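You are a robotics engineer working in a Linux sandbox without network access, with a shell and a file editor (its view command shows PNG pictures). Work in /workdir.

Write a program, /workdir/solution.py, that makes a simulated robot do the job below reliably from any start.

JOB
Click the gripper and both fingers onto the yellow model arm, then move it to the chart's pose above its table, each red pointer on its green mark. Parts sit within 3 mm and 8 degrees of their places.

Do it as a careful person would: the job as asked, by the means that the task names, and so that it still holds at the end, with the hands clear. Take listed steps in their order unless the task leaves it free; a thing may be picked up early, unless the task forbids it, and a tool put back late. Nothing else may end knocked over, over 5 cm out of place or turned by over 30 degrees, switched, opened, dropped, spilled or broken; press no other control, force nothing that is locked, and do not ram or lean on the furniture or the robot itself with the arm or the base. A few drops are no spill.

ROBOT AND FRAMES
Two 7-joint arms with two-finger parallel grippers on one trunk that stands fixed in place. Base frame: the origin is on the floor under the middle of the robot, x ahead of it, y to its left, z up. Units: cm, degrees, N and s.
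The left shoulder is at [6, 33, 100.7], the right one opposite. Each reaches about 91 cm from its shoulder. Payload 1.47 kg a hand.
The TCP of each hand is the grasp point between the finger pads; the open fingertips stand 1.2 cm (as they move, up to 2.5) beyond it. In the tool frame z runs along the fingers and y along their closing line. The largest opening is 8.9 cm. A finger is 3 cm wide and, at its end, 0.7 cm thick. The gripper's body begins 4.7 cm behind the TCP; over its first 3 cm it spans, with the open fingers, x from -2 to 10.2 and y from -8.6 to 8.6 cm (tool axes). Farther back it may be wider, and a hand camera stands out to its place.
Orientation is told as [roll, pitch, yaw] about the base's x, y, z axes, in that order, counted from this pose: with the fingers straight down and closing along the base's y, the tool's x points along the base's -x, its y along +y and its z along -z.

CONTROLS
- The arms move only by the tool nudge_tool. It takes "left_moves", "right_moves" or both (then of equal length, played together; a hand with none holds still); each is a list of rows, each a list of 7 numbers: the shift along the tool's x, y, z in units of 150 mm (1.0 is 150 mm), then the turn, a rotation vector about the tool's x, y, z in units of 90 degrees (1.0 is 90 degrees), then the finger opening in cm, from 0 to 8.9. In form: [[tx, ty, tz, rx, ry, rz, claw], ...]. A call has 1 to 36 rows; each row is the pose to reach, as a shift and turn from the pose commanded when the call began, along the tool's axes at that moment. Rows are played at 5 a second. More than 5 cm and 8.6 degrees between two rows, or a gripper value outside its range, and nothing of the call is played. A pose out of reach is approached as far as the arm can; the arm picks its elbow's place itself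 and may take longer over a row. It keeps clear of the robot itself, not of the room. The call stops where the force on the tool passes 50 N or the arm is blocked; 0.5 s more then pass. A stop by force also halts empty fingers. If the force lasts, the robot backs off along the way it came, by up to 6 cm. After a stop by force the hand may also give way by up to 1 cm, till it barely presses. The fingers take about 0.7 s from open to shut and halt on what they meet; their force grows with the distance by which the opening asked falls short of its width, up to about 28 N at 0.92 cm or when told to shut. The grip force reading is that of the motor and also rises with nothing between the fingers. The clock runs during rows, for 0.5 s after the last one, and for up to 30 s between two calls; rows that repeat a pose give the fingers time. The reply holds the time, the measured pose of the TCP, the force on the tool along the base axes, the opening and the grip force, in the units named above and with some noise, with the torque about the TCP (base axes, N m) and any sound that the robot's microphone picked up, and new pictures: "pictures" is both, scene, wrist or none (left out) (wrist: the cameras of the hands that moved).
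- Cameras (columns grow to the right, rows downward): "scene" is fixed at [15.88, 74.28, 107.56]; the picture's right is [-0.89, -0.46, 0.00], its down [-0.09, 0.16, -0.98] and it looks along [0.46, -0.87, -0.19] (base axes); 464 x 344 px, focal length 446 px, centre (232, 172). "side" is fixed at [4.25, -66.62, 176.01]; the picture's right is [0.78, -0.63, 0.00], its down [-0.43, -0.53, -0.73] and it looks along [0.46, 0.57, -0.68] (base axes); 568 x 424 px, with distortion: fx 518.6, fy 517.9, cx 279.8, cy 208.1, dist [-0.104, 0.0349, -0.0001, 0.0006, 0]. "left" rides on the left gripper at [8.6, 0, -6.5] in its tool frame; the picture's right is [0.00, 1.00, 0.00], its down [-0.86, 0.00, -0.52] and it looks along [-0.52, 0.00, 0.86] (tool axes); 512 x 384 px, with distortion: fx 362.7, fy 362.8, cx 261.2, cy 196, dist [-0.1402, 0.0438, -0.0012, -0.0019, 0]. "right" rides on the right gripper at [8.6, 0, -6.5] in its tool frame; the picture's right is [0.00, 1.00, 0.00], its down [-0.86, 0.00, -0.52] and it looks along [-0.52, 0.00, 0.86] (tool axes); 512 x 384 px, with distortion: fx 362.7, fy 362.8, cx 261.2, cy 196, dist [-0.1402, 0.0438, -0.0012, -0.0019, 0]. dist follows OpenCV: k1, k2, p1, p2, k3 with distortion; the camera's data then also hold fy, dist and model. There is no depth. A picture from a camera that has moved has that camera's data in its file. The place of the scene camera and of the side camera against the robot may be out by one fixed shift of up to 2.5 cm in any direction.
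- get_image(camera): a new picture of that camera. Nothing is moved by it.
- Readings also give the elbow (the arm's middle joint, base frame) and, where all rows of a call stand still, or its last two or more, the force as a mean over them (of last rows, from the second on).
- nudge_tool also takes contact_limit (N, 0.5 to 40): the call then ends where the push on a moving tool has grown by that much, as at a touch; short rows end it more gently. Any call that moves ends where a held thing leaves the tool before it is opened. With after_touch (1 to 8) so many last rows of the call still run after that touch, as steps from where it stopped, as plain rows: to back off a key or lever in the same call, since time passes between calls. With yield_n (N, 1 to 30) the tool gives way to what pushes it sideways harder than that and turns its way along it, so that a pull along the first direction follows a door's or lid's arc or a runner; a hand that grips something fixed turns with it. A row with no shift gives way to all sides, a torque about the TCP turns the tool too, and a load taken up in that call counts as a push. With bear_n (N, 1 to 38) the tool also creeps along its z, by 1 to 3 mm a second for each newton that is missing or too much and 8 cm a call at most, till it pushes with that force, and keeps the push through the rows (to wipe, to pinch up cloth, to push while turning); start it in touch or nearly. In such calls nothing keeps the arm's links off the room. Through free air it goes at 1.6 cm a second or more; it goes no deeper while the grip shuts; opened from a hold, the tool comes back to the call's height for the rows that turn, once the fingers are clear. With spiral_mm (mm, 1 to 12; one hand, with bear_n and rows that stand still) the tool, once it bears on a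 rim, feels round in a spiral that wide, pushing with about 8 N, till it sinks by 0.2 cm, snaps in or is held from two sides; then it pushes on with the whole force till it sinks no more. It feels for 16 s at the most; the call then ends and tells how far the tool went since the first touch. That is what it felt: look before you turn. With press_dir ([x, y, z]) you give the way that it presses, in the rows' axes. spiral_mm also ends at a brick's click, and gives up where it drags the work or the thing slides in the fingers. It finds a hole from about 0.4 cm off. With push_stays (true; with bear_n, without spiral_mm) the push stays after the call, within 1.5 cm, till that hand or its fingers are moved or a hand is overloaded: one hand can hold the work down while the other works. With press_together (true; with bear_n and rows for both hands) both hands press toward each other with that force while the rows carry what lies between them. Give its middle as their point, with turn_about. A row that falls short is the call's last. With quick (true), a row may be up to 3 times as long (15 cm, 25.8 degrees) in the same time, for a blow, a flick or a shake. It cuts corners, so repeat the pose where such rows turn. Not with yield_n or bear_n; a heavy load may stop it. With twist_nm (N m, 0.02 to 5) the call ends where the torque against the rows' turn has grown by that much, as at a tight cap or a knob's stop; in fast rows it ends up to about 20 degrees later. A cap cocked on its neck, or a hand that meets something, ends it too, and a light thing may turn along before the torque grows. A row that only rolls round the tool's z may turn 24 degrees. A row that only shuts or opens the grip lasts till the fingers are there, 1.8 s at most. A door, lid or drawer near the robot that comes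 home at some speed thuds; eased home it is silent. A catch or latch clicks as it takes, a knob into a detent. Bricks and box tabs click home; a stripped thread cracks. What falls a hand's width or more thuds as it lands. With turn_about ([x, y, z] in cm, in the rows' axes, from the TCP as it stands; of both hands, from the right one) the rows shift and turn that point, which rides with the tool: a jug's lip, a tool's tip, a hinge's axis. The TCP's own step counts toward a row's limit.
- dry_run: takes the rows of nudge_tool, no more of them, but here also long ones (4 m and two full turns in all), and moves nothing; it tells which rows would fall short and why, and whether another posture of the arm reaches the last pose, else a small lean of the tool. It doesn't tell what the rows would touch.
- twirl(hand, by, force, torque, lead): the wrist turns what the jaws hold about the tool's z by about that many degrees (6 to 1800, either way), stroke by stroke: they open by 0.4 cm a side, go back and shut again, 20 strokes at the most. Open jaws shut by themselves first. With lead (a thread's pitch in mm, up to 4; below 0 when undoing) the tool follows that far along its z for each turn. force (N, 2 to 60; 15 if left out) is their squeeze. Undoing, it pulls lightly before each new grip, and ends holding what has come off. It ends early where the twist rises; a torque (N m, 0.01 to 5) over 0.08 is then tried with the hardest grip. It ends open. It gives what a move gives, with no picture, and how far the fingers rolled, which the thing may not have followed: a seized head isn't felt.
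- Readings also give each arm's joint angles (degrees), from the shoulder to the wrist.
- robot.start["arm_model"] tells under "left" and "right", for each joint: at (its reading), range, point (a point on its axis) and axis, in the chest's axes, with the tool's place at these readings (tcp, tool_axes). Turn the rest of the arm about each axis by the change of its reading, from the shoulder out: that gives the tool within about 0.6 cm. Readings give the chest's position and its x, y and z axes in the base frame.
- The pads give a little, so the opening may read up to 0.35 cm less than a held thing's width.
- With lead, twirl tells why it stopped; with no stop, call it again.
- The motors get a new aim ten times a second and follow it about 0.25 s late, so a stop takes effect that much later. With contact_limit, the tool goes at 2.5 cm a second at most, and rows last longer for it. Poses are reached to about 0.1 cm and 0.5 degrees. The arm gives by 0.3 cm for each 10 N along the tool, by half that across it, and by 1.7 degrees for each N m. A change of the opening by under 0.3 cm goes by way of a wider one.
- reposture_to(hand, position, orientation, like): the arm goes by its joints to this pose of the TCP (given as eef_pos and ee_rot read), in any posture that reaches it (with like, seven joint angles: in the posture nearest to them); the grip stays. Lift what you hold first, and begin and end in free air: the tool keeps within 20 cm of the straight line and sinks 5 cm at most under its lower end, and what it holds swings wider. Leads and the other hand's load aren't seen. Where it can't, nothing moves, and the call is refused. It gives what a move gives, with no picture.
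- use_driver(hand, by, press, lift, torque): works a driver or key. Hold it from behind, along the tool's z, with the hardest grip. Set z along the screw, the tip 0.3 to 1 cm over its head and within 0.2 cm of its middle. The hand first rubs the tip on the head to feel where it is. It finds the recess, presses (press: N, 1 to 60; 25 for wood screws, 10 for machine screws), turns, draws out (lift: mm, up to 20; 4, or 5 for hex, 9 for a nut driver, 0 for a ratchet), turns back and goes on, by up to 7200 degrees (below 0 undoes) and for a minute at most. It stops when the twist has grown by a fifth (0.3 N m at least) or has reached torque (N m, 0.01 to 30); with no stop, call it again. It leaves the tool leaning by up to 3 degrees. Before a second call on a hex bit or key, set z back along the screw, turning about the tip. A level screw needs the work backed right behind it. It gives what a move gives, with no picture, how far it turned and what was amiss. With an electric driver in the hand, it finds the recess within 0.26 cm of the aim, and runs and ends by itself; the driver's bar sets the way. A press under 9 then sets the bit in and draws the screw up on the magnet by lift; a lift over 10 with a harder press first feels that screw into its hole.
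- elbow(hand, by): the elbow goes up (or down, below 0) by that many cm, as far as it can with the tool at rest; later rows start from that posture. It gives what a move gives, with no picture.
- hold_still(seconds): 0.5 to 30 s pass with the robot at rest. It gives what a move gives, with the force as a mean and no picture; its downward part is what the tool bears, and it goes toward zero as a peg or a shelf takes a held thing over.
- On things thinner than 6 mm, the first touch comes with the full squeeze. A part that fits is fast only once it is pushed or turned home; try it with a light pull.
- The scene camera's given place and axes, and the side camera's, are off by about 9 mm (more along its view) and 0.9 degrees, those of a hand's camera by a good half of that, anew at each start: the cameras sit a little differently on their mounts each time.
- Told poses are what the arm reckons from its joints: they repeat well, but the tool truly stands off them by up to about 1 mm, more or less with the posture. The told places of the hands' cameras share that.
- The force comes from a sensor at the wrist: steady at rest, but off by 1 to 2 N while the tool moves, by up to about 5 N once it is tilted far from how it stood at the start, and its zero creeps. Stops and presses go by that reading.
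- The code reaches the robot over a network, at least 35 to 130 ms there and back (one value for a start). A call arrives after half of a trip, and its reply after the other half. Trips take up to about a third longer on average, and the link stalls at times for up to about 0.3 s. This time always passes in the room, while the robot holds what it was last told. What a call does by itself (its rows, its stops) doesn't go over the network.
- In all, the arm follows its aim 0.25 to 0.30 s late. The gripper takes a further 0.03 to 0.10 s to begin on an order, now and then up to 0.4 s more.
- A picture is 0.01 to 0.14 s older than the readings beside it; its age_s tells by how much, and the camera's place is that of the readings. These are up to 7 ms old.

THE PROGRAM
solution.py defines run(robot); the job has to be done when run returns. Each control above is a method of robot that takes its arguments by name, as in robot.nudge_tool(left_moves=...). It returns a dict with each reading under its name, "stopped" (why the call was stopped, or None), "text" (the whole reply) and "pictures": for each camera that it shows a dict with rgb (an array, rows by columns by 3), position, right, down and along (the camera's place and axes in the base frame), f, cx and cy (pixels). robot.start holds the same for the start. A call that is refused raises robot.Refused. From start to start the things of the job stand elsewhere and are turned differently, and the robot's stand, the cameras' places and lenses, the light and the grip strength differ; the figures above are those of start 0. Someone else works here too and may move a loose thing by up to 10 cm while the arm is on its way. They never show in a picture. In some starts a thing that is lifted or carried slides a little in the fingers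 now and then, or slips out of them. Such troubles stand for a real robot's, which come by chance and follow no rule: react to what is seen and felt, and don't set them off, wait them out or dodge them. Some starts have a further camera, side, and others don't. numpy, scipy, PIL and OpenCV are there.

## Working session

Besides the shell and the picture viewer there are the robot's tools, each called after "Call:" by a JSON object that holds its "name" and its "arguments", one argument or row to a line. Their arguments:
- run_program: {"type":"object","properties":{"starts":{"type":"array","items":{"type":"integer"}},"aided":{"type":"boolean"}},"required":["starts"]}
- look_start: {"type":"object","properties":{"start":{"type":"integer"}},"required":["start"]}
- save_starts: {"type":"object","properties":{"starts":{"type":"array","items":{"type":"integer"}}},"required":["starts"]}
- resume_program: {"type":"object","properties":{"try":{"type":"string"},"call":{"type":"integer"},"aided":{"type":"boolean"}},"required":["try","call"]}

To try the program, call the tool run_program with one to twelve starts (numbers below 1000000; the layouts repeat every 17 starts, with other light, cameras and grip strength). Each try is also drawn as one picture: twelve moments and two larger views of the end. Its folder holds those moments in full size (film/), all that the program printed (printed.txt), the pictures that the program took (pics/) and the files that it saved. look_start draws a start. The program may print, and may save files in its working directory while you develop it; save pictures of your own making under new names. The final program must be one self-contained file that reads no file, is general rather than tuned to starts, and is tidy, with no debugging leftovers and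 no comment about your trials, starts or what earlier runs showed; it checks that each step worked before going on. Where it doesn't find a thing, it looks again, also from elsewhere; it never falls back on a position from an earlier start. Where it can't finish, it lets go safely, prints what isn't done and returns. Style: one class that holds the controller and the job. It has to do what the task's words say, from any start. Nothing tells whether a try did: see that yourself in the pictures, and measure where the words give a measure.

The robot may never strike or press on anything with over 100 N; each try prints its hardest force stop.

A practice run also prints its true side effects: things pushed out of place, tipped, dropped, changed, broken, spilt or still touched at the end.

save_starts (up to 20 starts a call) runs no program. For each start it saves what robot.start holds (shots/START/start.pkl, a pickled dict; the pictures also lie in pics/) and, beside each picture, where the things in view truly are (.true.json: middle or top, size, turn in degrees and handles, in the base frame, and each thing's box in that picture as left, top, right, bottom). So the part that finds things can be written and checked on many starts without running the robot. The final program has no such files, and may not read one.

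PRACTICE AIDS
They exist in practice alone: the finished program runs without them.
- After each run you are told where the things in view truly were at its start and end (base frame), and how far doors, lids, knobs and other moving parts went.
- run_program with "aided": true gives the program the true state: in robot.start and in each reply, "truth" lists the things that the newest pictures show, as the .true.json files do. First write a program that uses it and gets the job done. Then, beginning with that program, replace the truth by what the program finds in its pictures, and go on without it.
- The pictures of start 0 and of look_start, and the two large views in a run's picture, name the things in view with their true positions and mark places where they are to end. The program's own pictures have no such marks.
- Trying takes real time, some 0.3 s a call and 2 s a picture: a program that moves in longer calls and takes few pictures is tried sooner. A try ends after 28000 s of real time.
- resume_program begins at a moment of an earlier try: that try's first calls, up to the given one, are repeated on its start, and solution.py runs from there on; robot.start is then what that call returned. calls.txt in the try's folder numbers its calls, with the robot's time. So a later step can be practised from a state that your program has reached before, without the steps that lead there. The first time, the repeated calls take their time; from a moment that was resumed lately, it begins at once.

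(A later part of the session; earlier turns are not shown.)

View /workdir/runs/020_start12/film.png

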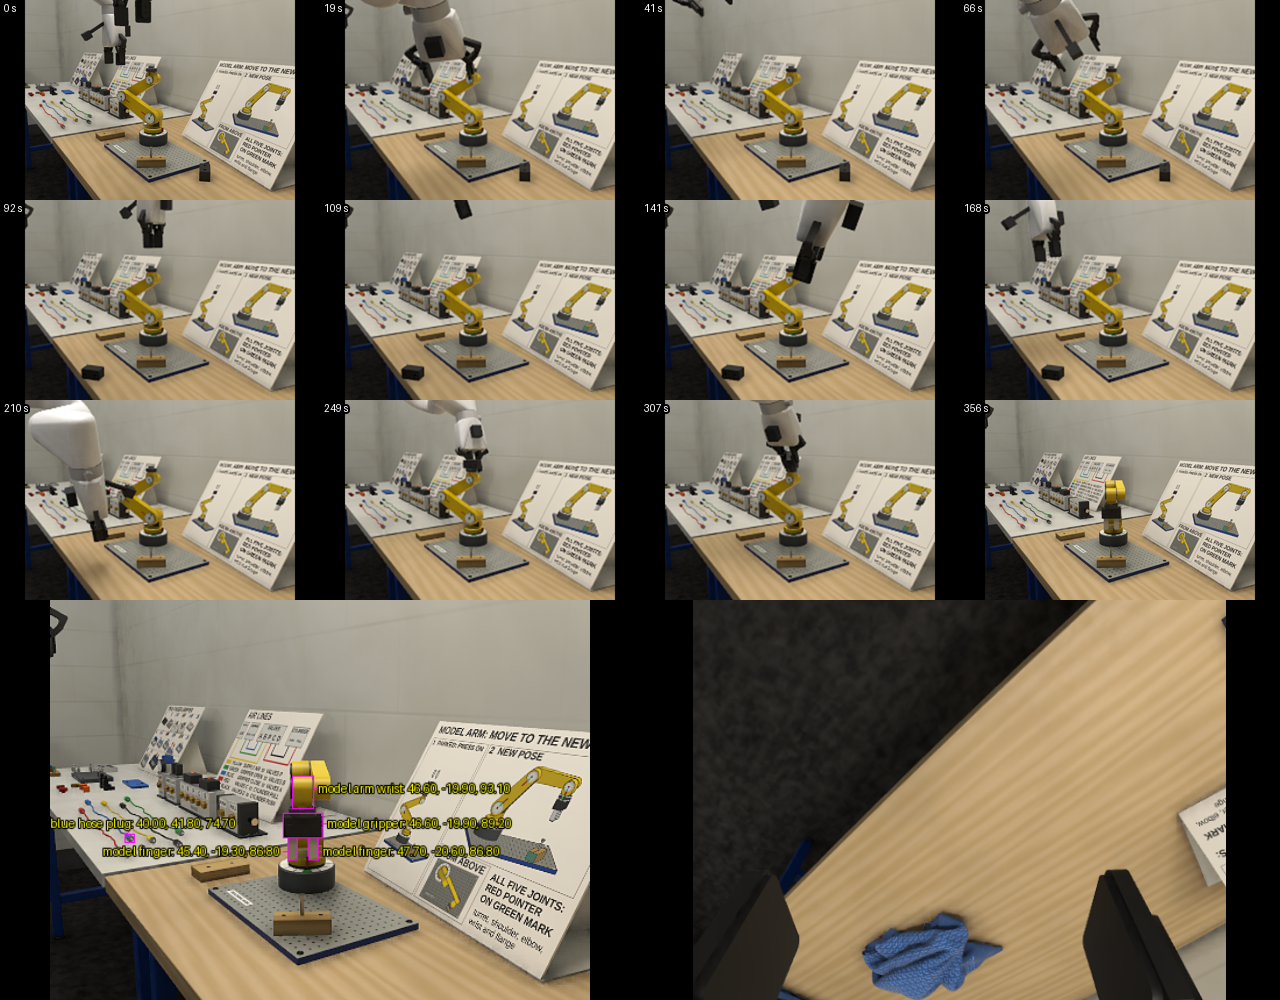

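```bash
cd /workdir; ls runs/020_start12; sed -n 58,70p runs/020_start12/calls.txt | cut -c1-400
```

```text
calls.txt
dump.pkl
film
film.png
log.txt
pics
printed.txt
solution.py
58 79.6 s nudge_tool
59 80.4 s nudge_tool
60 80.5 s get_image
61 82.4 s nudge_tool
62 84.0 s nudge_tool
63 86.3 s nudge_tool
64 87.6 s reposture_to
65 89.7 s reposture_to
66 91.5 s nudge_tool
67 92.3 s nudge_tool
68 94.1 s reposture_to
69 95.2 s reposture_to
70 96.9 s nudge_tool
```

```bash
cd /workdir; cut -c1-200 runs/020_start5/log.txt | grep -v -E "measure_|^confirm"; echo; cut -c1-200 runs/020_start9/log.txt | grep -v -E "measure_|^confirm"; cat dev/harness.py dev/load.py
```

```text
survey [2-42 v9 cpu 3] (array([61.46,  0.23, 74.91]), 10)
take_stock [42-42 v9 cpu 5] gripper [-18.58  -3.7 ] z1.0 m1.80 err [ 0.09  0.03 -0.1 ] tilt 0/0 | parts block [-8.74 14.85] z1.0 m1.63 err [ 0.02  0.09 -0.12] tilt 0/0 | finger [-16.2   17.44] z1.0 m1
inspect [42-49 v11 cpu 0] (array([ 29.36, -60.21, 119.52, -59.46,   0.28]), [30.0, -60.0, 120.0, -60.0, 0.0], array([0.57, 0.54]), array([-59.  ,  86.09, -62.56, 148.43,  89.54]))
read_goal [42-49 v11 cpu 1] [-30.  30.  60.  90.  90.]
take_stock [73-73 v16 cpu 1] parts block [-8.74 14.85] z1.0 m1.63 err [ 0.02  0.09 -0.12] tilt 0/0 | finger [-16.2   17.44] z1.0 m1.36 err [-0.04  0.08 -0.14] tilt 0/0 | finger [-17.87   2.46] z1.0 m1
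search_near [58-73 v16 cpu 1] 
pick [49-73 v16 cpu 1] (False, 'left', 'total 1.3 lean 15 open 4.8', array([0.81, 0.9 , 0.86]), None)
pick [73-83 v18 cpu 0] (True, 'left', 'total 1.2 lean 15 open 4.8', array([0.93]), 2.59)
   [90 nudge_tool] ['heard: snap']
seat [83-94 v20 cpu 0] [True, False, False]
pick [94-106 v22 cpu 0] (True, 'left', 'total 1.8 lean 15 open 3.4', array([0.54]), 1.21)
   [113 nudge_tool] ['heard: snap']
seat [106-117 v24 cpu 0] [True, True, False]
pick [117-131 v26 cpu 1] (True, 'left', 'total 5.3 lean 0 open 3.4', array([0.58]), 1.21)
   [134 reposture_to] REFUSED it found no way there; nothing moved
   [143 nudge_tool] ['heard: snap']
seat [131-147 v28 cpu 1] [True, True, True]
   [153 nudge_tool] ['heard: click, click, click']
turn_joints [147-155 v28 cpu 1] (True, array([ 29.36, -60.21, 119.52, -59.46,  90.  ]), [30.0, -60.0, 119.9, -60.4, 89.6])
   [162 nudge_tool] ['heard: click, click, click, click']
   [163 nudge_tool] ['heard: click, click, click, click']
turn_joints [155-165 v28 cpu 1] (True, array([-30.,  30.,  60.,  90.,  90.]), [-29.6, 30.1, 60.3, 89.2, 90.0])
inspect [165-175 v30 cpu 4] (array([-29.9 ,  29.99,  60.56,  89.17,  89.49]), [-29.6, 30.1, 60.3, 89.2, 90.0], array([0.66, 0.63]), array([-1.43, -0.4 ,  1.  ,  0.52,  1.07]))
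check [175-175 v30 cpu 0] True

survey [2-47 v9 cpu 4] (array([66.4 , -4.79, 75.01]), 10)
take_stock [47-47 v9 cpu 8] gripper [-13.39 -36.67] z1.0 m1.74 err [ 0.11 -0.06  0.03] tilt 0/0 | parts block [-8.76 14.79] z1.0 m1.56 err [-0.06 -0.01  0.01] tilt 0/0 | finger [-18.89   5.  ] z1.0 m1
inspect [47-54 v11 cpu 0] (array([ 30.69, -59.88, 119.51, -59.75,  -0.33]), [30.0, -60.0, 120.0, -60.0, 0.0], array([0.54, 0.59]), array([-59.48,  91.68, -59.43, 149.6 ,  85.33]))
read_goal [47-54 v11 cpu 0] [-30.  30.  60.  90.  90.]
pick [54-66 v13 cpu 0] (True, 'right', 'total 2.0 lean 15 open 7.0', array([0.93]), 4.8)
   [73 nudge_tool] ['heard: snap']
seat [66-77 v15 cpu 0] [True, False, False]
pick [77-89 v17 cpu 0] (True, 'right', 'total 1.6 lean 15 open 3.4', array([0.76]), 1.2)
   [97 nudge_tool] ['heard: snap']
seat [89-101 v19 cpu 0] [True, True, False]
pick [101-117 v21 cpu 0] (True, 'left', 'total 5.5 lean 60 open 3.4', array([0.57]), 1.2)
   [119 reposture_to] REFUSED it found no way there; nothing moved
   [122 reposture_to] REFUSED it found no way there; nothing moved
   [129 nudge_tool] ['heard: snap']
seat [117-133 v23 cpu 0] [True, True, True]
   [139 nudge_tool] ['heard: click, click, click']
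turn_joints [133-141 v23 cpu 1] (True, array([ 30.69, -59.88, 119.51, -59.75,  90.  ]), [30.0, -60.0, 119.9, -59.9, 89.9])
   [148 nudge_tool] ['heard: click, click, click']
   [149 nudge_tool] ['heard: click, click, click, click']
   [150 nudge_tool] ['heard: click, click, click, click']
turn_joints [141-152 v23 cpu 1] (True, array([-30.,  30.,  60.,  90.,  90.]), [-29.8, 29.5, 60.5, 89.8, 90.0])
inspect [152-162 v25 cpu 4] (array([-29.82,  30.17,  59.77,  89.65,  91.29]), [-29.8, 29.5, 60.5, 89.8, 90.0], array([0.6 , 0.57]), array([-2.78,  5.52, -1.52, -0.42,  1.07]))
check [162-162 v25 cpu 0] True
from load import *
import time
_j=open('/workdir/dev/src/z_job.py').read()
exec(compile(_j,'/workdir/dev/src/z_job.py','exec'))
KINDS={k.name:k for k in(GRIPPER,FINGER,STAND)}
class Fake:
    class Refused(Exception): pass
    def __init__(s,n): s.start=pickle.load(open(f'/workdir/shots/{n%17}/start.pkl','rb'))
def job(d,k=-1):
    D=loaddump(d); n=int(d.split('start')[-1]); j=ModelArmJob(Fake(n)); v=D.views[k]
    j.kit,j.mounts,j.bare,j.heights,j.table=D.kit,D.mounts,D.bare,D.heights,D.table
    j.joints,j.seated=v.joints.copy(),list(v.seated)
    j.loose=[SimpleNamespace(kind=KINDS[a],pose=p,merit=1) for a,p in v.loose]
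    j.reply=dict(j.reply)
    for h in HANDS: put(j,h,v.q if h==v.hand else j.parking[h])
    return j,D
def put(j,h,q):
    T=tool_poses(j.chains[h],q)[0]
    j.reply[h+'_joint angles']=list(q); j.reply[h+'_eef_pos']=T[:3,3]; j.reply[h+'_ee_rot']=roll_pitch_yaw(T@FINGERS_DOWN); j.aim[h]=T
import glob,os,pickle,sys
_d=os.path.dirname(os.path.abspath(__file__))
_src=''.join(open(f).read() for f in sorted(glob.glob(_d+'/src/[a-y]_*.py')))
open('/workdir/tmp/_all.py','w').write(_src)
exec(compile(_src,'/workdir/tmp/_all.py','exec'))
from PIL import Image
R0=np.diag([-1.,1.,-1.])
def toolpose(d,h): return frame(d[h+'_eef_pos'],Rotation.from_euler('xyz',d[h+'_ee_rot'],degrees=True).as_matrix()@R0)
def oldview(f):
    d=pickle.load(open(f,'rb')); h=list(d['pictures'])[0]
    return make_view(d['pictures'][h],h,toolpose(d['last'],h),d['last'][h+'_width'])
def startview(s,h):
    d=pickle.load(open(f'/workdir/shots/{s}/start.pkl','rb'))
    return make_view(d['pictures'][h],h,toolpose(d,h),d[h+'_width'])
def big(view,k=3,gain=1): return cv2.resize(np.clip(view.rgb*gain,0,255).astype(np.uint8),None,fx=k,fy=k,interpolation=cv2.INTER_CUBIC)
def dots(im,px,k=3,col=(255,0,0),r=1):
    for p in px: cv2.circle(im,tuple(int(v) for v in np.round((p+0.5)*k-0.5)),r,col,-1) if r else im.__setitem__((int(np.clip(round((p[1]+.5)*k-.5),0,im.shape[0]-1)),int(np.clip(round((p[0]+.5)*k-.5),0,im.shape[1]-1))),col)
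def wire(im,view,solids,k=3,col=(255,0,0),occ=None,r=0):
    for s in solids:
        p,n=outline(s,0.1); P=[apply(s.pose,p+Z*s.half[2]*e) for e in(-1,1)]
        P=np.concatenate(P); P=P[~hidden(view.pose[:3,3],P,occ or solids,0.15)]
        px=project(view,P); dots(im,px[in_picture(view,px)],k,col,r)
def save(ims,cols=2,f='/workdir/tmp/a.png'):
    H=max(i.shape[0] for i in ims);W=max(i.shape[1] for i in ims)
    S=np.zeros((H*((len(ims)+cols-1)//cols),W*cols,3),np.uint8)
    for k,i in enumerate(ims): S[k//cols*H:k//cols*H+i.shape[0],k%cols*W:k%cols*W+i.shape[1]]=i
    Image.fromarray(S).save(f)
def loaddump(d):
    D=pickle.load(open(d+'/dump.pkl','rb')); vs=[]
    for v in D['views']:
        v=SimpleNamespace(**v); v.rgb=v.rgb.astype(np.float32); v.log=np.log(v.rgb+8); v.pose=v.told@D['mounts'][v.hand]; vs.append(v)
    D['views']=vs; return SimpleNamespace(**D)
np.set_printoptions(precision=2,suppress=True,linewidth=200)
def rd(s): return sorted(glob.glob(f'/workdir/runs/009_start{s}')+glob.glob(f'/workdir/runs/01[01]_start{s}'))[0]
def trueP(D): return np.array([[t['pivot'] for v in D.views for t in v.truth if t['name']=='model arm boom'][0][:2]+[75.]][0])
def draw(im,view,solids,k=3,col=(255,0,0),occ=(),sp=0.12,r=0):
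    p,_=contours(solids,view.pose[:3,3],sp); p=p[~hidden(view.pose[:3,3],p,list(solids)+list(occ),0.1)]
    px=project(view,p); dots(im,px[in_picture(view,px)],k,col,r)
def around(im,view,pt,w,h=None,k=3):
    h=h or w; c=((project(view,np.array(pt,float))+.5)*k).astype(int)
    im=cv2.copyMakeBorder(im,h,h,w,w,cv2.BORDER_CONSTANT); c=np.clip(c,0,[im.shape[1]-2*w,im.shape[0]-2*h])
    return im[c[1]+h-h//2:c[1]+h+h//2,c[0]+w-w//2:c[0]+w+w//2]
def recal(s):
    D=loaddump(rd(s)); f=f'/workdir/tmp/cal{s}.pkl'
    if not os.path.exists(f):
        K=shift(*trueP(D)); S=[]
        for v in D.views:
            v.pose=v.told; h=board_holes(v,K,PARKED)
            if h and np.allclose(np.ptp(h[0],axis=0)[:2]/PITCH,np.array(HOLES)-1): S.append((v,*h))
        pickle.dump(calibrate(S,K),open(f,'wb'))
    D.kit,D.mounts=pickle.load(open(f,'rb'))
    for v in D.views: v.pose=v.told@D.mounts[v.hand]
    return D
```

Call:
{"name": "run_program", "arguments": {
  "starts": [17,18,19,20,21,22,23,24,25,26,27,28],
  "aided": true
}}

```text
start 17: the program ran to its end; ended at 283 s after 184 calls; force stops 0; side effects: none; picture: runs/021_start17/film.png
truly, at the start (base frame, cm): model gripper middle [45.7, -7.4, 75.2], turned -105.0 degrees; model finger middle [75.9, 25.9, 75.9], turned -60.0 degrees; model finger middle [48.7, 8.4, 75.9], turned 123.0 degrees; model forearm middle [64.1, 10.6, 92.2], turned to 120.0 degrees (shut 0.0, open 120.0); model arm flange middle [65.5, 4.7, 98.5], turned to 0.0 degrees (shut -30.0, open 150.0); model arm wrist middle [65.5, 4.7, 96.2], turned to -60.0 degrees (shut -90.0, open 120.0); red hose plug middle [46.4, 40.3, 74.7], turned -7.0 degrees; black hose plug middle [57.2, 41.3, 74.7], turned -7.0 degrees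; parts block middle [57.7, 20.0, 74.9], turned -90.0 degrees; model arm boom middle [63.1, 8.9, 86.3], turned to -60.0 degrees (shut -60.0, open 60.0); yellow hose plug middle [53.6, 47.8, 74.7], turned -7.0 degrees; blue hose plug middle [50.0, 51.8, 74.7], turned -7.0 degrees; model arm turret middle [66.8, 5.4, 81.9], turned to 30.0 degrees (shut -120.0, open 120.0); green hose plug middle [60.8, 50.8, 74.7], turned -7.0 degrees; model arm chart middle [84.5, -14.8, 87.3], turned -101.0 degrees
truly, at the end (base frame, cm): model gripper middle [56.5, -9.8, 89.3], turned -31.0 degrees; model finger middle [55.4, -9.1, 86.9], turned -31.0 degrees; model finger middle [57.7, -10.5, 86.9], turned -121.0 degrees
truly, parts that move: model forearm turns from 0 (shut) to 120 (open) degrees: 120 at the start, 60.3 to 120 on the way, 60.3 at the end; model arm flange turns from -30 (shut) to 150 (open) degrees: 0 at the start, 0 to 90 on the way, 90 at the end; model arm wrist turns from -90 (shut) to 120 (open) degrees: -60 at the start, -60.2 to 90.1 on the way, 90.1 at the end; model arm boom turns from -60 (shut) to 60 (open) degrees: -60 at the start, -60 to 29.6 on the way, 29.6 at the end; model arm turret turns from -120 (shut) to 120 (open) degrees: 30 at the start, -30.1 to 30.1 on the way, -30.1 at the end
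Done: parts mounted, all pointers on their marks.
real 226 s, robot 185 s; calls 184, pics 31

start 18: the program ran to its end; ended at 264 s after 194 calls; force stops 0; side effects: none; picture: runs/021_start18/film.png
truly, at the start (base frame, cm): model gripper middle [29.0, -4.3, 75.2], turned -146.0 degrees; model finger middle [25.6, 8.9, 75.9], turned -30.0 degrees; model finger middle [37.4, 8.9, 76.9], turned 103.0 degrees; model arm flange middle [45.5, 19.7, 98.5], turned to 0.0 degrees (shut -30.0, open 150.0); model arm wrist middle [45.5, 19.7, 96.2], turned to -60.0 degrees (shut -90.0, open 120.0); model forearm middle [44.1, 25.6, 92.2], turned to 120.0 degrees (shut 0.0, open 120.0); model arm boom middle [43.1, 23.9, 86.3], turned to -60.0 degrees (shut -60.0, open 60.0); model arm turret middle [46.8, 20.4, 81.9], turned to 30.0 degrees (shut -120.0, open 120.0); parts block middle [37.7, 35.0, 74.9], turned -90.0 degrees; model arm chart middle [70.1, -4.9, 87.3], turned -99.0 degrees
truly, at the end (base frame, cm): model gripper middle [45.5, 19.7, 100.2], turned 30.0 degrees; model finger middle [44.4, 19.1, 102.5], turned 29.0 degrees; model finger middle [46.6, 20.4, 102.5], turned -150.0 degrees; red hose plug middle [26.4, 55.3, 74.7], turned -7.0 degrees; model forearm middle [44.1, 25.6, 92.2], turned to 120.0 degrees (shut 0.0, open 120.0); black hose plug middle [37.2, 56.3, 74.7], turned -7.0 degrees; model arm flange middle [45.5, 19.7, 98.5], turned to 89.5 degrees (shut -30.0, open 150.0); yellow hose plug middle [33.6, 62.8, 74.7], turned -7.0 degrees; blue hose plug middle [30.0, 66.8, 74.7], turned -7.0 degrees; model arm wrist middle [45.5, 19.7, 96.2], turned to -60.2 degrees (shut -90.0, open 120.0); model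 arm boom middle [43.1, 23.9, 86.3], turned to -60.0 degrees (shut -60.0, open 60.0); parts block middle [37.7, 35.0, 74.9], turned -90.0 degrees; green hose plug middle [40.8, 65.8, 74.7], turned -7.0 degrees
truly, parts that move: model arm flange turns from -30 (shut) to 150 (open) degrees: 0 at the start, -0.1 to 89.5 on the way, 89.5 at the end; model arm wrist turns from -90 (shut) to 120 (open) degrees: -60 at the start, -60.2 to -59.7 on the way, -60.2 at the end; model forearm turns from 0 (shut) to 120 (open) degrees: 120 at the start, 120 to 120 on the way, 120 at the end; model arm boom turns from -60 (shut) to 60 (open) degrees: -60 at the start, -60 to -60 on the way, -60 at the end; model arm turret turns from -120 (shut) to 120 (open) degrees: 30 at the start, 30 to 30 on the way, 30 at the end
Not done: the model arm is not confirmed in the chart's pose
real 230 s, robot 178 s; calls 194, pics 42

start 19: the program ran to its end; ended at 1039 s after 715 calls; force stops 0; side effects: none; picture: runs/021_start19/film.png
truly, at the start (base frame, cm): model gripper middle [47.1, -7.7, 75.2], turned -74.0 degrees; model finger middle [58.5, -5.4, 76.9], turned -58.0 degrees; model finger middle [48.9, -13.1, 75.9], turned -95.0 degrees; model forearm middle [64.1, 0.6, 92.2], turned to 120.0 degrees (shut 0.0, open 120.0); model arm flange middle [65.5, -5.3, 98.5], turned to 0.0 degrees (shut -30.0, open 150.0); model arm wrist middle [65.5, -5.3, 96.2], turned to -60.0 degrees (shut -90.0, open 120.0); model arm boom middle [63.1, -1.1, 86.3], turned to -60.0 degrees (shut -60.0, open 60.0); parts block middle [57.7, 10.0, 74.9], turned -90.0 degrees; red hose plug middle [46.4, 30.3, 74.7], turned -7.0 degrees; model arm turret middle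 [66.8, -4.6, 81.9], turned to 30.0 degrees (shut -120.0, open 120.0); black hose plug middle [57.2, 31.3, 74.7], turned -7.0 degrees; yellow hose plug middle [53.6, 37.8, 74.7], turned -7.0 degrees; blue hose plug middle [50.0, 41.8, 74.7], turned -7.0 degrees; green hose plug middle [60.8, 40.8, 74.7], turned -7.0 degrees
truly, at the end (base frame, cm): model gripper middle [65.6, -5.4, 100.2], turned -60.0 degrees; model finger middle [66.3, -6.5, 102.5], turned 133.0 degrees; model finger middle [61.0, -14.5, 75.6], turned 69.0 degrees
truly, parts that move: model forearm turns from 0 (shut) to 120 (open) degrees: 120 at the start, 120 to 120 on the way, 120 at the end; model arm flange turns from -30 (shut) to 150 (open) degrees: 0 at the start, -0.3 to 37.3 on the way, 0 at the end; model arm wrist turns from -90 (shut) to 120 (open) degrees: -60 at the start, -60.6 to -47 on the way, -59 at the end; model arm boom turns from -60 (shut) to 60 (open) degrees: -60 at the start, -60 to -59.6 on the way, -60 at the end; model arm turret turns from -120 (shut) to 120 (open) degrees: 30 at the start, 29.6 to 31.5 on the way, 30 at the end
Stopped: a part could not be mounted
Not done: the finger is not mounted; the model arm is not confirmed in the chart's pose
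real 771 s, robot 674 s; calls 715, pics 124

start 20: the program ran to its end; ended at 348 s after 226 calls; force stops 0; side effects: none; picture: runs/021_start20/film.png
truly, at the start (base frame, cm): model gripper middle [50.4, -16.1, 75.2], turned 95.0 degrees; model finger middle [39.9, -0.8, 75.9], turned 6.0 degrees; model finger middle [54.1, 12.9, 76.9], turned 150.0 degrees; model arm flange middle [55.5, 19.7, 98.5], turned to 0.0 degrees (shut -30.0, open 150.0); model forearm middle [54.1, 25.6, 92.2], turned to 120.0 degrees (shut 0.0, open 120.0); model arm wrist middle [55.5, 19.7, 96.2], turned to -60.0 degrees (shut -90.0, open 120.0); model arm boom middle [53.1, 23.9, 86.3], turned to -60.0 degrees (shut -60.0, open 60.0); model arm turret middle [56.8, 20.4, 81.9], turned to 30.0 degrees (shut -120.0, open 120.0); parts block middle [47.7, 35.0, 74.9], turned -90.0 degrees; model arm chart middle [77.5, -7.8, 87.3], turned -76.0 degrees
truly, at the end (base frame, cm): model gripper middle [46.6, 5.1, 89.1], turned 150.0 degrees; model finger middle [47.7, 4.5, 86.8], turned -120.0 degrees; model finger middle [45.4, 5.8, 86.8], turned 61.0 degrees
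truly, parts that move: model arm flange turns from -30 (shut) to 150 (open) degrees: 0 at the start, -0.1 to 90.2 on the way, 90 at the end; model forearm turns from 0 (shut) to 120 (open) degrees: 120 at the start, 60.7 to 120 on the way, 60.7 at the end; model arm wrist turns from -90 (shut) to 120 (open) degrees: -60 at the start, -60.4 to 89.4 on the way, 89.4 at the end; model arm boom turns from -60 (shut) to 60 (open) degrees: -60 at the start, -60 to 29.8 on the way, 29.8 at the end; model arm turret turns from -120 (shut) to 120 (open) degrees: 30 at the start, -29.9 to 30.1 on the way, -29.9 at the end
Done: parts mounted, all pointers on their marks.
real 275 s, robot 232 s; calls 226, pics 36

start 21: the program ran to its end; ended at 259 s after 168 calls; force stops 0; side effects: none; picture: runs/021_start21/film.png
truly, at the start (base frame, cm): model gripper middle [51.7, -20.5, 75.2], turned 115.0 degrees; model finger middle [39.9, 4.7, 76.9], turned -179.0 degrees; model finger middle [49.9, 20.1, 75.9], turned 55.0 degrees; model arm flange middle [45.5, 9.7, 98.5], turned to 0.0 degrees (shut -30.0, open 150.0); model arm wrist middle [45.5, 9.7, 96.2], turned to -60.0 degrees (shut -90.0, open 120.0); model forearm middle [44.1, 15.6, 92.2], turned to 120.0 degrees (shut 0.0, open 120.0); model arm boom middle [43.1, 13.9, 86.3], turned to -60.0 degrees (shut -60.0, open 60.0); model arm turret middle [46.8, 10.4, 81.9], turned to 30.0 degrees (shut -120.0, open 120.0); model arm chart middle [69.8, -17.1, 87.3], turned -87.0 degrees; parts block middle [37.7, 25.0, 74.9], turned -90.0 degrees
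truly, at the end (base frame, cm): model gripper middle [36.6, -4.8, 89.3], turned 149.0 degrees; model finger middle [37.7, -5.5, 86.9], turned 60.0 degrees; model finger middle [35.5, -4.2, 86.9], turned -30.0 degrees; red hose plug middle [26.4, 45.3, 74.7], turned -7.0 degrees; yellow hose plug middle [33.6, 52.8, 74.7], turned -7.0 degrees; black hose plug middle [37.2, 46.3, 74.7], turned -7.0 degrees; green hose plug middle [40.8, 55.8, 74.7], turned -7.0 degrees
truly, parts that move: model arm flange turns from -30 (shut) to 150 (open) degrees: 0 at the start, 0 to 90 on the way, 90 at the end; model arm wrist turns from -90 (shut) to 120 (open) degrees: -60 at the start, -60 to 90.1 on the way, 90.1 at the end; model forearm turns from 0 (shut) to 120 (open) degrees: 120 at the start, 60.2 to 120 on the way, 60.2 at the end; model arm boom turns from -60 (shut) to 60 (open) degrees: -60 at the start, -60 to 29.7 on the way, 29.7 at the end; model arm turret turns from -120 (shut) to 120 (open) degrees: 30 at the start, -29.9 to 30.1 on the way, -29.9 at the end
Done: parts mounted, all pointers on their marks.
real 198 s, robot 162 s; calls 168, pics 27

start 22: the program ran to its end; ended at 234 s after 155 calls; force stops 0; side effects: none; picture: runs/021_start22/film.png
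truly, at the start (base frame, cm): model gripper middle [42.8, -3.5, 75.2], turned -10.0 degrees; model finger middle [43.5, 2.6, 75.9], turned 106.0 degrees; model finger middle [45.3, 17.6, 75.9], turned 139.0 degrees; model arm flange middle [60.5, -0.3, 98.5], turned to 0.0 degrees (shut -30.0, open 150.0); model arm wrist middle [60.5, -0.3, 96.2], turned to -60.0 degrees (shut -90.0, open 120.0); model forearm middle [59.1, 5.6, 92.2], turned to 120.0 degrees (shut 0.0, open 120.0); model arm boom middle [58.1, 3.9, 86.3], turned to -60.0 degrees (shut -60.0, open 60.0); model arm turret middle [61.8, 0.4, 81.9], turned to 30.0 degrees (shut -120.0, open 120.0); red hose plug middle [41.4, 35.3, 74.7], turned -7.0 degrees; parts block middle [52.7, 15.0, 74.9], turned -90.0 degrees; black hose plug middle [52.2, 36.3, 74.7], turned -7.0 degrees; yellow hose plug middle [48.6, 42.8, 74.7], turned -7.0 degrees; blue hose plug middle [45.0, 46.8, 74.7], turned -7.0 degrees; green hose plug middle [55.8, 45.8, 74.7], turned -7.0 degrees
truly, at the end (base frame, cm): model gripper middle [51.6, -14.9, 89.1], turned 150.0 degrees; model finger middle [52.7, -15.6, 86.7], turned 150.0 degrees; model finger middle [50.5, -14.3, 86.7], turned -30.0 degrees
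truly, parts that move: model arm flange turns from -30 (shut) to 150 (open) degrees: 0 at the start, 0 to 90 on the way, 90 at the end; model arm wrist turns from -90 (shut) to 120 (open) degrees: -60 at the start, -61 to 89.2 on the way, 89.2 at the end; model forearm turns from 0 (shut) to 120 (open) degrees: 120 at the start, 60.7 to 120 on the way, 60.7 at the end; model arm boom turns from -60 (shut) to 60 (open) degrees: -60 at the start, -60 to 30.1 on the way, 30.1 at the end; model arm turret turns from -120 (shut) to 120 (open) degrees: 30 at the start, -29.8 to 30 on the way, -29.8 at the end
Done: parts mounted, all pointers on their marks.
real 200 s, robot 160 s; calls 155, pics 26

start 23: the program ran to its end; ended at 210 s after 141 calls; force stops 0; side effects: none; picture: runs/021_start23/film.png
truly, at the start (base frame, cm): model gripper middle [35.5, 2.7, 75.2], turned -94.0 degrees; model finger middle [38.0, 9.2, 75.9], turned -27.0 degrees; model finger middle [56.0, -2.5, 76.9], turned 153.0 degrees; model forearm middle [54.1, 10.6, 92.2], turned to 120.0 degrees (shut 0.0, open 120.0); model arm flange middle [55.5, 4.7, 98.5], turned to 0.0 degrees (shut -30.0, open 150.0); model arm wrist middle [55.5, 4.7, 96.2], turned to -60.0 degrees (shut -90.0, open 120.0); model arm boom middle [53.1, 8.9, 86.3], turned to -60.0 degrees (shut -60.0, open 60.0); model arm turret middle [56.8, 5.4, 81.9], turned to 30.0 degrees (shut -120.0, open 120.0); parts block middle [47.7, 20.0, 74.9], turned -90.0 degrees; red hose plug middle [36.4, 40.3, 74.7], turned -7.0 degrees; black hose plug middle [47.2, 41.3, 74.7], turned -7.0 degrees; yellow hose plug middle [43.6, 47.8, 74.7], turned -7.0 degrees
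truly, at the end (base frame, cm): model gripper middle [46.6, -9.9, 88.9], turned -30.0 degrees; model finger middle [45.5, -9.2, 86.5], turned -119.0 degrees; model finger middle [47.7, -10.5, 86.5], turned 150.0 degrees; blue hose plug middle [40.0, 51.8, 74.7], turned -7.0 degrees; red hose plug middle [36.4, 40.3, 74.7], turned -7.0 degrees; yellow hose plug middle [43.6, 47.8, 74.7], turned -7.0 degrees
truly, parts that move: model forearm turns from 0 (shut) to 120 (open) degrees: 120 at the start, 61 to 120 on the way, 61 at the end; model arm flange turns from -30 (shut) to 150 (open) degrees: 0 at the start, -0.1 to 90 on the way, 90 at the end; model arm wrist turns from -90 (shut) to 120 (open) degrees: -60 at the start, -61 to 89.2 on the way, 89.2 at the end; model arm boom turns from -60 (shut) to 60 (open) degrees: -60 at the start, -60 to 30.4 on the way, 30.4 at the end; model arm turret turns from -120 (shut) to 120 (open) degrees: 30 at the start, -29.8 to 30 on the way, -29.8 at the end
Done: parts mounted, all pointers on their marks.
real 175 s, robot 136 s; calls 141, pics 26

start 24: the program ran to its end; ended at 326 s after 255 calls; force stops 0; side effects: none; picture: runs/021_start24/film.png
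truly, at the start (base frame, cm): model gripper middle [36.4, -31.2, 75.2], turned 81.0 degrees; model finger middle [40.3, 4.9, 75.9], turned -72.0 degrees; model finger middle [37.9, -21.4, 75.9], turned -179.0 degrees; model arm flange middle [55.5, -5.3, 98.5], turned to 0.0 degrees (shut -30.0, open 150.0); model arm wrist middle [55.5, -5.3, 96.2], turned to -60.0 degrees (shut -90.0, open 120.0); model forearm middle [54.1, 0.6, 92.2], turned to 120.0 degrees (shut 0.0, open 120.0); model arm boom middle [53.1, -1.1, 86.3], turned to -60.0 degrees (shut -60.0, open 60.0); model arm turret middle [56.8, -4.6, 81.9], turned to 30.0 degrees (shut -120.0, open 120.0); parts block middle [47.7, 10.0, 74.9], turned -90.0 degrees
truly, at the end (base frame, cm): model gripper middle [55.5, -5.3, 100.2], turned 120.0 degrees; model finger middle [56.2, -6.4, 102.5], turned -60.0 degrees; model finger middle [54.9, -4.2, 102.5], turned 120.0 degrees
truly, parts that move: model arm flange turns from -30 (shut) to 150 (open) degrees: 0 at the start, -0.7 to 0.1 on the way, -0.4 at the end; model arm wrist turns from -90 (shut) to 120 (open) degrees: -60 at the start, -60.1 to -59.7 on the way, -60.1 at the end; model forearm turns from 0 (shut) to 120 (open) degrees: 120 at the start, 120 to 120 on the way, 120 at the end; model arm boom turns from -60 (shut) to 60 (open) degrees: -60 at the start, -60 to -60 on the way, -60 at the end; model arm turret turns from -120 (shut) to 120 (open) degrees: 30 at the start, 30 to 30 on the way, 30 at the end
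Stopped: the finger was not found
Not done: the finger is not mounted; the finger is not mounted; the model arm is not confirmed in the chart's pose
real 253 s, robot 218 s; calls 255, pics 52

start 25: the program ran to its end; ended at 242 s after 166 calls; force stops 0; side effects: none; picture: runs/021_start25/film.png
truly, at the start (base frame, cm): model gripper middle [48.1, -24.6, 75.2], turned 83.0 degrees; model finger middle [56.1, 3.4, 76.9], turned 36.0 degrees; model finger middle [60.2, 7.4, 76.9], turned 8.0 degrees; model arm flange middle [65.5, 9.7, 98.5], turned to 0.0 degrees (shut -30.0, open 150.0); model arm wrist middle [65.5, 9.7, 96.2], turned to -60.0 degrees (shut -90.0, open 120.0); model forearm middle [64.1, 15.6, 92.2], turned to 120.0 degrees (shut 0.0, open 120.0); model arm boom middle [63.1, 13.9, 86.3], turned to -60.0 degrees (shut -60.0, open 60.0); model arm turret middle [66.8, 10.4, 81.9], turned to 30.0 degrees (shut -120.0, open 120.0); parts block middle [57.7, 25.0, 74.9], turned -90.0 degrees
truly, at the end (base frame, cm): model gripper middle [56.5, -4.9, 89.0], turned 150.0 degrees; model finger middle [57.6, -5.5, 86.7], turned -120.0 degrees; model finger middle [55.4, -4.2, 86.7], turned -31.0 degrees
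truly, parts that move: model arm flange turns from -30 (shut) to 150 (open) degrees: 0 at the start, -0.3 to 90.2 on the way, 90 at the end; model arm wrist turns from -90 (shut) to 120 (open) degrees: -60 at the start, -60.4 to 89 on the way, 89 at the end; model forearm turns from 0 (shut) to 120 (open) degrees: 120 at the start, 60.9 to 120 on the way, 60.9 at the end; model arm boom turns from -60 (shut) to 60 (open) degrees: -60 at the start, -60 to 30.1 on the way, 30.1 at the end; model arm turret turns from -120 (shut) to 120 (open) degrees: 30 at the start, -30.2 to 30 on the way, -30.2 at the end
Done: parts mounted, all pointers on their marks.
real 192 s, robot 153 s; calls 166, pics 26

start 26: the program ran to its end; ended at 260 s after 167 calls; force stops 0; side effects: none; picture: runs/021_start26/film.png
truly, at the start (base frame, cm): model gripper middle [52.9, -41.5, 75.2], turned 10.0 degrees; model finger middle [47.5, 0.2, 75.9], turned -32.0 degrees; model finger middle [42.7, -18.1, 75.9], turned 21.0 degrees; model arm flange middle [65.5, -5.3, 98.5], turned to 0.0 degrees (shut -30.0, open 150.0); model forearm middle [64.1, 0.6, 92.2], turned to 120.0 degrees (shut 0.0, open 120.0); model arm wrist middle [65.5, -5.3, 96.2], turned to -60.0 degrees (shut -90.0, open 120.0); model arm boom middle [63.1, -1.1, 86.3], turned to -60.0 degrees (shut -60.0, open 60.0); parts block middle [57.7, 10.0, 74.9], turned -90.0 degrees; model arm turret middle [66.8, -4.6, 81.9], turned to 30.0 degrees (shut -120.0, open 120.0); model arm chart middle [83.1, -31.9, 87.3], turned -105.0 degrees; red hose plug middle [46.4, 30.3, 74.7], turned -7.0 degrees
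truly, at the end (base frame, cm): model gripper middle [56.5, -19.9, 89.1], turned 151.0 degrees; model finger middle [57.6, -20.6, 86.7], turned -29.0 degrees; model finger middle [55.3, -19.3, 86.7], turned -119.0 degrees
truly, parts that move: model arm flange turns from -30 (shut) to 150 (open) degrees: 0 at the start, -0.2 to 90 on the way, 90 at the end; model forearm turns from 0 (shut) to 120 (open) degrees: 120 at the start, 60.4 to 120 on the way, 60.4 at the end; model arm wrist turns from -90 (shut) to 120 (open) degrees: -60 at the start, -60.3 to 89 on the way, 89 at the end; model arm boom turns from -60 (shut) to 60 (open) degrees: -60 at the start, -60 to 30.3 on the way, 30.3 at the end; model arm turret turns from -120 (shut) to 120 (open) degrees: 30 at the start, -30.1 to 30 on the way, -30.1 at the end
Done: parts mounted, all pointers on their marks.
real 201 s, robot 164 s; calls 167, pics 26

start 27: the program ran to its end; ended at 267 s after 168 calls; force stops 0; side effects: none; picture: runs/021_start27/film.png
truly, at the start (base frame, cm): model gripper middle [67.0, -12.9, 75.2], turned -5.0 degrees; model finger middle [63.4, 18.4, 75.9], turned 60.0 degrees; model finger middle [52.3, 5.7, 76.9], turned 146.0 degrees; model arm flange middle [60.5, 9.7, 98.5], turned to 0.0 degrees (shut -30.0, open 150.0); model forearm middle [59.1, 15.6, 92.2], turned to 120.0 degrees (shut 0.0, open 120.0); model arm wrist middle [60.5, 9.7, 96.2], turned to -60.0 degrees (shut -90.0, open 120.0); model arm boom middle [58.1, 13.9, 86.3], turned to -60.0 degrees (shut -60.0, open 60.0); model arm turret middle [61.8, 10.4, 81.9], turned to 30.0 degrees (shut -120.0, open 120.0); parts block middle [52.7, 25.0, 74.9], turned -90.0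 degrees; red hose plug middle [41.4, 45.3, 74.7], turned -7.0 degrees; black hose plug middle [52.2, 46.3, 74.7], turned -7.0 degrees; model arm chart middle [83.9, -11.2, 87.3], turned -93.0 degrees
truly, at the end (base frame, cm): model gripper middle [51.6, -4.9, 89.3], turned -31.0 degrees; model finger middle [52.7, -5.6, 86.9], turned 149.0 degrees; model finger middle [50.5, -4.2, 86.9], turned 149.0 degrees; red hose plug middle [41.4, 45.3, 74.7], turned -7.0 degrees; blue hose plug middle [45.0, 56.8, 74.7], turned -7.0 degrees
truly, parts that move: model arm flange turns from -30 (shut) to 150 (open) degrees: 0 at the start, 0 to 90 on the way, 90 at the end; model forearm turns from 0 (shut) to 120 (open) degrees: 120 at the start, 60.4 to 120 on the way, 60.4 at the end; model arm wrist turns from -90 (shut) to 120 (open) degrees: -60 at the start, -60.1 to 89.6 on the way, 89.6 at the end; model arm boom turns from -60 (shut) to 60 (open) degrees: -60 at the start, -60 to 29.6 on the way, 29.6 at the end; model arm turret turns from -120 (shut) to 120 (open) degrees: 30 at the start, -29.7 to 30 on the way, -29.7 at the end
Done: parts mounted, all pointers on their marks.
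real 208 s, robot 174 s; calls 168, pics 27

start 28: the program ran to its end; ended at 291 s after 183 calls; force stops 0; side effects: none; picture: runs/021_start28/film.png
truly, at the start (base frame, cm): model gripper middle [45.2, -36.0, 75.2], turned -58.0 degrees; model finger middle [48.2, -30.6, 75.9], turned -43.0 degrees; model finger middle [67.6, 2.4, 75.9], turned 100.0 degrees; model forearm middle [64.1, -4.4, 92.2], turned to 120.0 degrees (shut 0.0, open 120.0); model arm flange middle [65.5, -10.3, 98.5], turned to 0.0 degrees (shut -30.0, open 150.0); model arm wrist middle [65.5, -10.3, 96.2], turned to -60.0 degrees (shut -90.0, open 120.0); model arm boom middle [63.1, -6.1, 86.3], turned to -60.0 degrees (shut -60.0, open 60.0); model arm turret middle [66.8, -9.6, 81.9], turned to 30.0 degrees (shut -120.0, open 120.0); parts block middle [57.7, 5.0, 74.9], turned -90.0 degrees; red hose plug middle [46.4, 25.3, 74.7], turned -7.0 degrees; black hose plug middle [57.2, 26.3, 74.7], turned -7.0 degrees; yellow hose plug middle [53.6, 32.8, 74.7], turned -7.0 degrees; blue hose plug middle [50.0, 36.8, 74.7], turned -7.0 degrees; green hose plug middle [60.8, 35.8, 74.7], turned -7.0 degrees
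truly, at the end (base frame, cm): model gripper middle [56.6, -24.9, 89.3], turned -30.0 degrees; model finger middle [55.5, -24.2, 87.0], turned -31.0 degrees; model finger middle [57.7, -25.5, 87.0], turned 149.0 degrees
truly, parts that move: model forearm turns from 0 (shut) to 120 (open) degrees: 120 at the start, 59.7 to 120 on the way, 59.7 at the end; model arm flange turns from -30 (shut) to 150 (open) degrees: 0 at the start, -0.1 to 90 on the way, 90 at the end; model arm wrist turns from -90 (shut) to 120 (open) degrees: -60 at the start, -60 to 90.3 on the way, 90.2 at the end; model arm boom turns from -60 (shut) to 60 (open) degrees: -60 at the start, -60 to 29.8 on the way, 29.8 at the end; model arm turret turns from -120 (shut) to 120 (open) degrees: 30 at the start, -29.8 to 30 on the way, -29.8 at the end
Done: parts mounted, all pointers on their marks.
real 230 s, robot 187 s; calls 183, pics 31
```

```bash
cd /workdir; cut -c1-230 runs/021_start18/log.txt | tail -n +14; echo ======; cut -c1-230 runs/021_start24/log.txt
```

```text
   [99 nudge_tool] ['heard: snap']
confirm [103-103 v19 cpu 0] ([True, True, False], (array([-0.05, -0.11,  0.05]), array([0.88])))
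seat [93-103 v19 cpu 0] [True, True, False]
pick [103-115 v21 cpu 0] (True, 'left', 'total 2.5 lean 15 open 3.4', array([0.76]), 1.2)
measure_grip [119-119 v22 cpu 0] ('share 0.65', array([0.13]), array([-0.02, -0.  , -0.03]), 'err [-0.03 -0.2   0.06] tilt 0/0')
measure_seat [119-119 v22 cpu 0] (2, (array([-0.  , -0.09,  0.04,  0.14,  0.33]), array([0.8])))
   [121 nudge_tool] ['heard: snap', "stopped in row 15 (left hand): the force on the tool changed by as much as was asked; the commanded pose now lies on the row's lin"]
confirm [125-125 v23 cpu 0] ([True, True, True], (array([-0.04, -0.  ,  0.04]), array([0.83])))
seat [115-125 v23 cpu 0] [True, True, True]
   [130 nudge_tool] ['heard: click, click, click']
turn_joints [125-132 v23 cpu 1] (True, array([ 29.57, -60.36, 120.25, -59.77,  90.  ]), [30.0, -60.0, 120.0, -60.2, 89.5])
turn_joints [132-132 v23 cpu 1] (False, array([ 29.57, -60.36, 120.25, -59.77,  90.  ]), [30.0, -60.0, 120.0, -60.2, 89.5])
inspect [132-144 v25 cpu 7] (array([ 29.58, -60.35, 120.16, -59.74,  90.31]), [30.0, -60.0, 120.0, -60.2, 89.5], array([0.58, 0.67]), array([-60.52,  88.4 , -62.  , 149.57,   0.56]))
turn_joints [144-144 v25 cpu 1] (False, array([ 29.58, -60.35, 120.16, -59.74,  90.31]), [30.0, -60.0, 120.0, -60.2, 89.5])
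inspect [144-150 v27 cpu 0] (array([ 29.69, -60.38, 120.18, -59.76,  90.11]), [30.0, -60.0, 120.0, -60.2, 89.5], array([0.59, 0.67]), array([-60.52,  88.44, -61.52, 149.  ,   1.  ]))
turn_joints [150-150 v27 cpu 1] (False, array([ 29.69, -60.38, 120.18, -59.76,  90.11]), [30.0, -60.0, 120.0, -60.2, 89.5])
inspect [150-156 v29 cpu 0] (array([ 29.53, -60.34, 120.14, -59.82,  90.3 ]), [30.0, -60.0, 120.0, -60.2, 89.5], array([0.59, 0.67]), array([-60.52,  88.  , -62.  , 150.  ,   0.56]))
confirm [156-156 v29 cpu 0] ([True, True, True], (array([ 0.01, -0.08, -0.02]), array([0.69, 0.7 ])))
check [156-156 v29 cpu 0] False
turn_joints [156-156 v29 cpu 1] (False, array([ 29.53, -60.34, 120.14, -59.82,  90.3 ]), [30.0, -60.0, 120.0, -60.2, 89.5])
inspect [156-162 v31 cpu 0] (array([ 29.6 , -60.32, 120.14, -59.65,  90.27]), [30.0, -60.0, 120.0, -60.2, 89.5], array([0.58, 0.68]), array([-60.52,  89.44, -62.  , 149.57,   0.52]))
turn_joints [162-162 v31 cpu 1] (False, array([ 29.6 , -60.32, 120.14, -59.65,  90.27]), [30.0, -60.0, 120.0, -60.2, 89.5])
inspect [162-168 v33 cpu 1] (array([ 29.72, -60.25, 120.1 , -59.92,  90.03]), [30.0, -60.0, 120.0, -60.2, 89.5], array([0.61, 0.68]), array([-60.52,  89.  , -61.52, 150.  ,   0.56]))
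turn_joints [168-168 v33 cpu 1] (False, array([ 29.72, -60.25, 120.1 , -59.92,  90.03]), [30.0, -60.0, 120.0, -60.2, 89.5])
inspect [168-174 v35 cpu 0] (array([ 29.7 , -60.5 , 120.26, -59.99,  89.49]), [30.0, -60.0, 120.0, -60.2, 89.5], array([0.58, 0.64]), array([-60.52,  89.41, -60.48, 148.  ,  -1.  ]))
confirm [174-174 v35 cpu 0] ([True, True, True], (array([-0.08, -0.1 , -0.01]), array([0.57, 0.7 ])))
check [174-174 v35 cpu 0] False
turn_joints [174-174 v35 cpu 1] (False, array([ 29.7 , -60.5 , 120.26, -59.99,  89.49]), [30.0, -60.0, 120.0, -60.2, 89.5])
inspect [174-180 v37 cpu 0] (array([ 29.42, -60.37, 120.09, -59.49,  90.43]), [30.0, -60.0, 120.0, -60.2, 89.5], array([0.55, 0.67]), array([-60.52,  88.4 , -62.52, 149.57,   0.56]))
turn_joints [180-180 v37 cpu 1] (False, array([ 29.42, -60.37, 120.09, -59.49,  90.43]), [30.0, -60.0, 120.0, -60.2, 89.5])
inspect [180-186 v39 cpu 0] (array([ 29.74, -60.32, 120.16, -59.81,  90.02]), [30.0, -60.0, 120.0, -60.2, 89.5], array([0.61, 0.68]), array([-60.52,  89.  , -61.  , 150.  ,   0.48]))
turn_joints [186-186 v39 cpu 1] (False, array([ 29.74, -60.32, 120.16, -59.81,  90.02]), [30.0, -60.0, 120.0, -60.2, 89.5])
inspect [186-192 v41 cpu 0] (array([ 29.57, -60.34, 120.16, -59.61,  90.16]), [30.0, -60.0, 120.0, -60.2, 89.5], array([0.56, 0.67]), array([-60.52,  88.4 , -61.48, 149.  ,   0.56]))
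confirm [192-192 v41 cpu 0] ([True, True, True], (array([ 0.03, -0.14,  0.01]), array([0.66, 0.67])))
check [192-192 v41 cpu 0] False
======
survey [2-46 v9 cpu 10] (array([56.4 , -4.72, 75.03]), 10)
take_stock [46-46 v9 cpu 11] gripper [-20.02 -26.39] z1.0 m1.67 err [-0.02  0.09 -0.04] tilt 0/0 | parts block [-8.68 14.9 ] z1.0 m1.56 err [0.02 0.18 0.  ] tilt 0/0 | finger [-16.1    9.72] z1.0 m1.31 err [ 0.    0.1  -0.02] tilt
inspect [46-53 v11 cpu 0] (array([ 30.39, -60.1 , 120.11, -59.46,   0.16]), [30.0, -60.0, 120.0, -60.0, 0.0], array([0.6 , 0.63]), array([-60.52,  92.  , -59.39, 149.  ,  89.26]))
read_goal [46-53 v11 cpu 1] [-30.  30.  60.  90.  90.]
pick [53-63 v13 cpu 0] (True, 'left', 'total 1.1 lean 15 open 4.8', array([0.87]), 2.59)
measure_grip [67-67 v14 cpu 0] ('share 0.68', array([-0.12]), array([ 0.02,  0.  , -0.01]), 'err [ 0.02  0.09 -0.03] tilt 1/1')
measure_seat [67-67 v14 cpu 0] (0, (array([ 0.06,  0.03,  0.01, -0.13,  0.  ]), array([0.54])))
   [69 nudge_tool] ['heard: snap']
confirm [73-73 v15 cpu 0] ([True, False, False], (array([0.  , 0.01, 0.02]), array([0.84])))
seat [63-73 v15 cpu 0] [True, False, False]
pick [73-88 v17 cpu 0] (True, 'right', 'total 1.9 lean 0 open 3.4', array([0.59]), 1.19)
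measure_grip [94-94 v18 cpu 0] ('share 0.32', array([-0.43]), array([0.03, 0.  , 0.07]), 'err [-0.03  0.14 -0.  ] tilt 1/1')
measure_seat [94-94 v18 cpu 0] (1, (array([-0.14,  0.  ,  0.01, -0.36, -0.27]), array([0.78])))
   [96 nudge_tool] ['heard: snap']
confirm [100-100 v19 cpu 0] ([True, True, False], (array([0.03, 0.11, 0.08]), array([0.4])))
seat [88-100 v19 cpu 0] [True, True, False]
pick [100-112 v21 cpu 0] (True, 'right', 'total 2.5 lean 15 open 3.4', array([0.81]), 1.19)
measure_grip [118-118 v22 cpu 0] ('share 0.35', array([-0.08]), array([-0.,  0.,  0.]), 'err [-0.13  0.05  0.03] tilt 1/1')
measure_seat [118-118 v22 cpu 0] (2, (array([-0.16,  0.01, -0.02, -0.44, -0.73]), array([0.72])))
   [120 nudge_tool] ['heard: snap']
confirm [124-124 v23 cpu 0] ([True, False, False], (array([0.04, 0.08, 0.09]), array([0.32])))
seat [112-124 v23 cpu 0] [True, False, False]
take_stock [169-169 v33 cpu 1] parts block [-8.68 14.9 ] z1.0 m1.56 err [0.02 0.18 0.  ] tilt 0/0
take_stock [190-190 v36 cpu 1] parts block [-8.68 14.9 ] z1.0 m1.56 err [0.02 0.18 0.  ] tilt 0/0
search_near [169-190 v36 cpu 1] 
take_stock [206-206 v39 cpu 0] parts block [-8.68 14.9 ] z1.0 m1.56 
search_near [190-206 v39 cpu 1] 
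take_stock [219-219 v42 cpu 0] parts block [-8.68 14.9 ] z1.0 m1.56 err [0.02 0.18 0.  ] tilt 0/0
search_near [206-219 v42 cpu 1] 
take_stock [230-230 v45 cpu 0] parts block [-8.68 14.9 ] z1.0 m1.56 err [0.02 0.18 0.  ] tilt 0/0
search_near [219-230 v45 cpu 1] 
take_stock [240-240 v48 cpu 0] parts block [-8.68 14.9 ] z1.0 m1.56 
search_near [230-240 v48 cpu 0] 
take_stock [251-251 v51 cpu 0] parts block [-8.68 14.9 ] z1.0 m1.56 
search_near [240-251 v51 cpu 1] 
```

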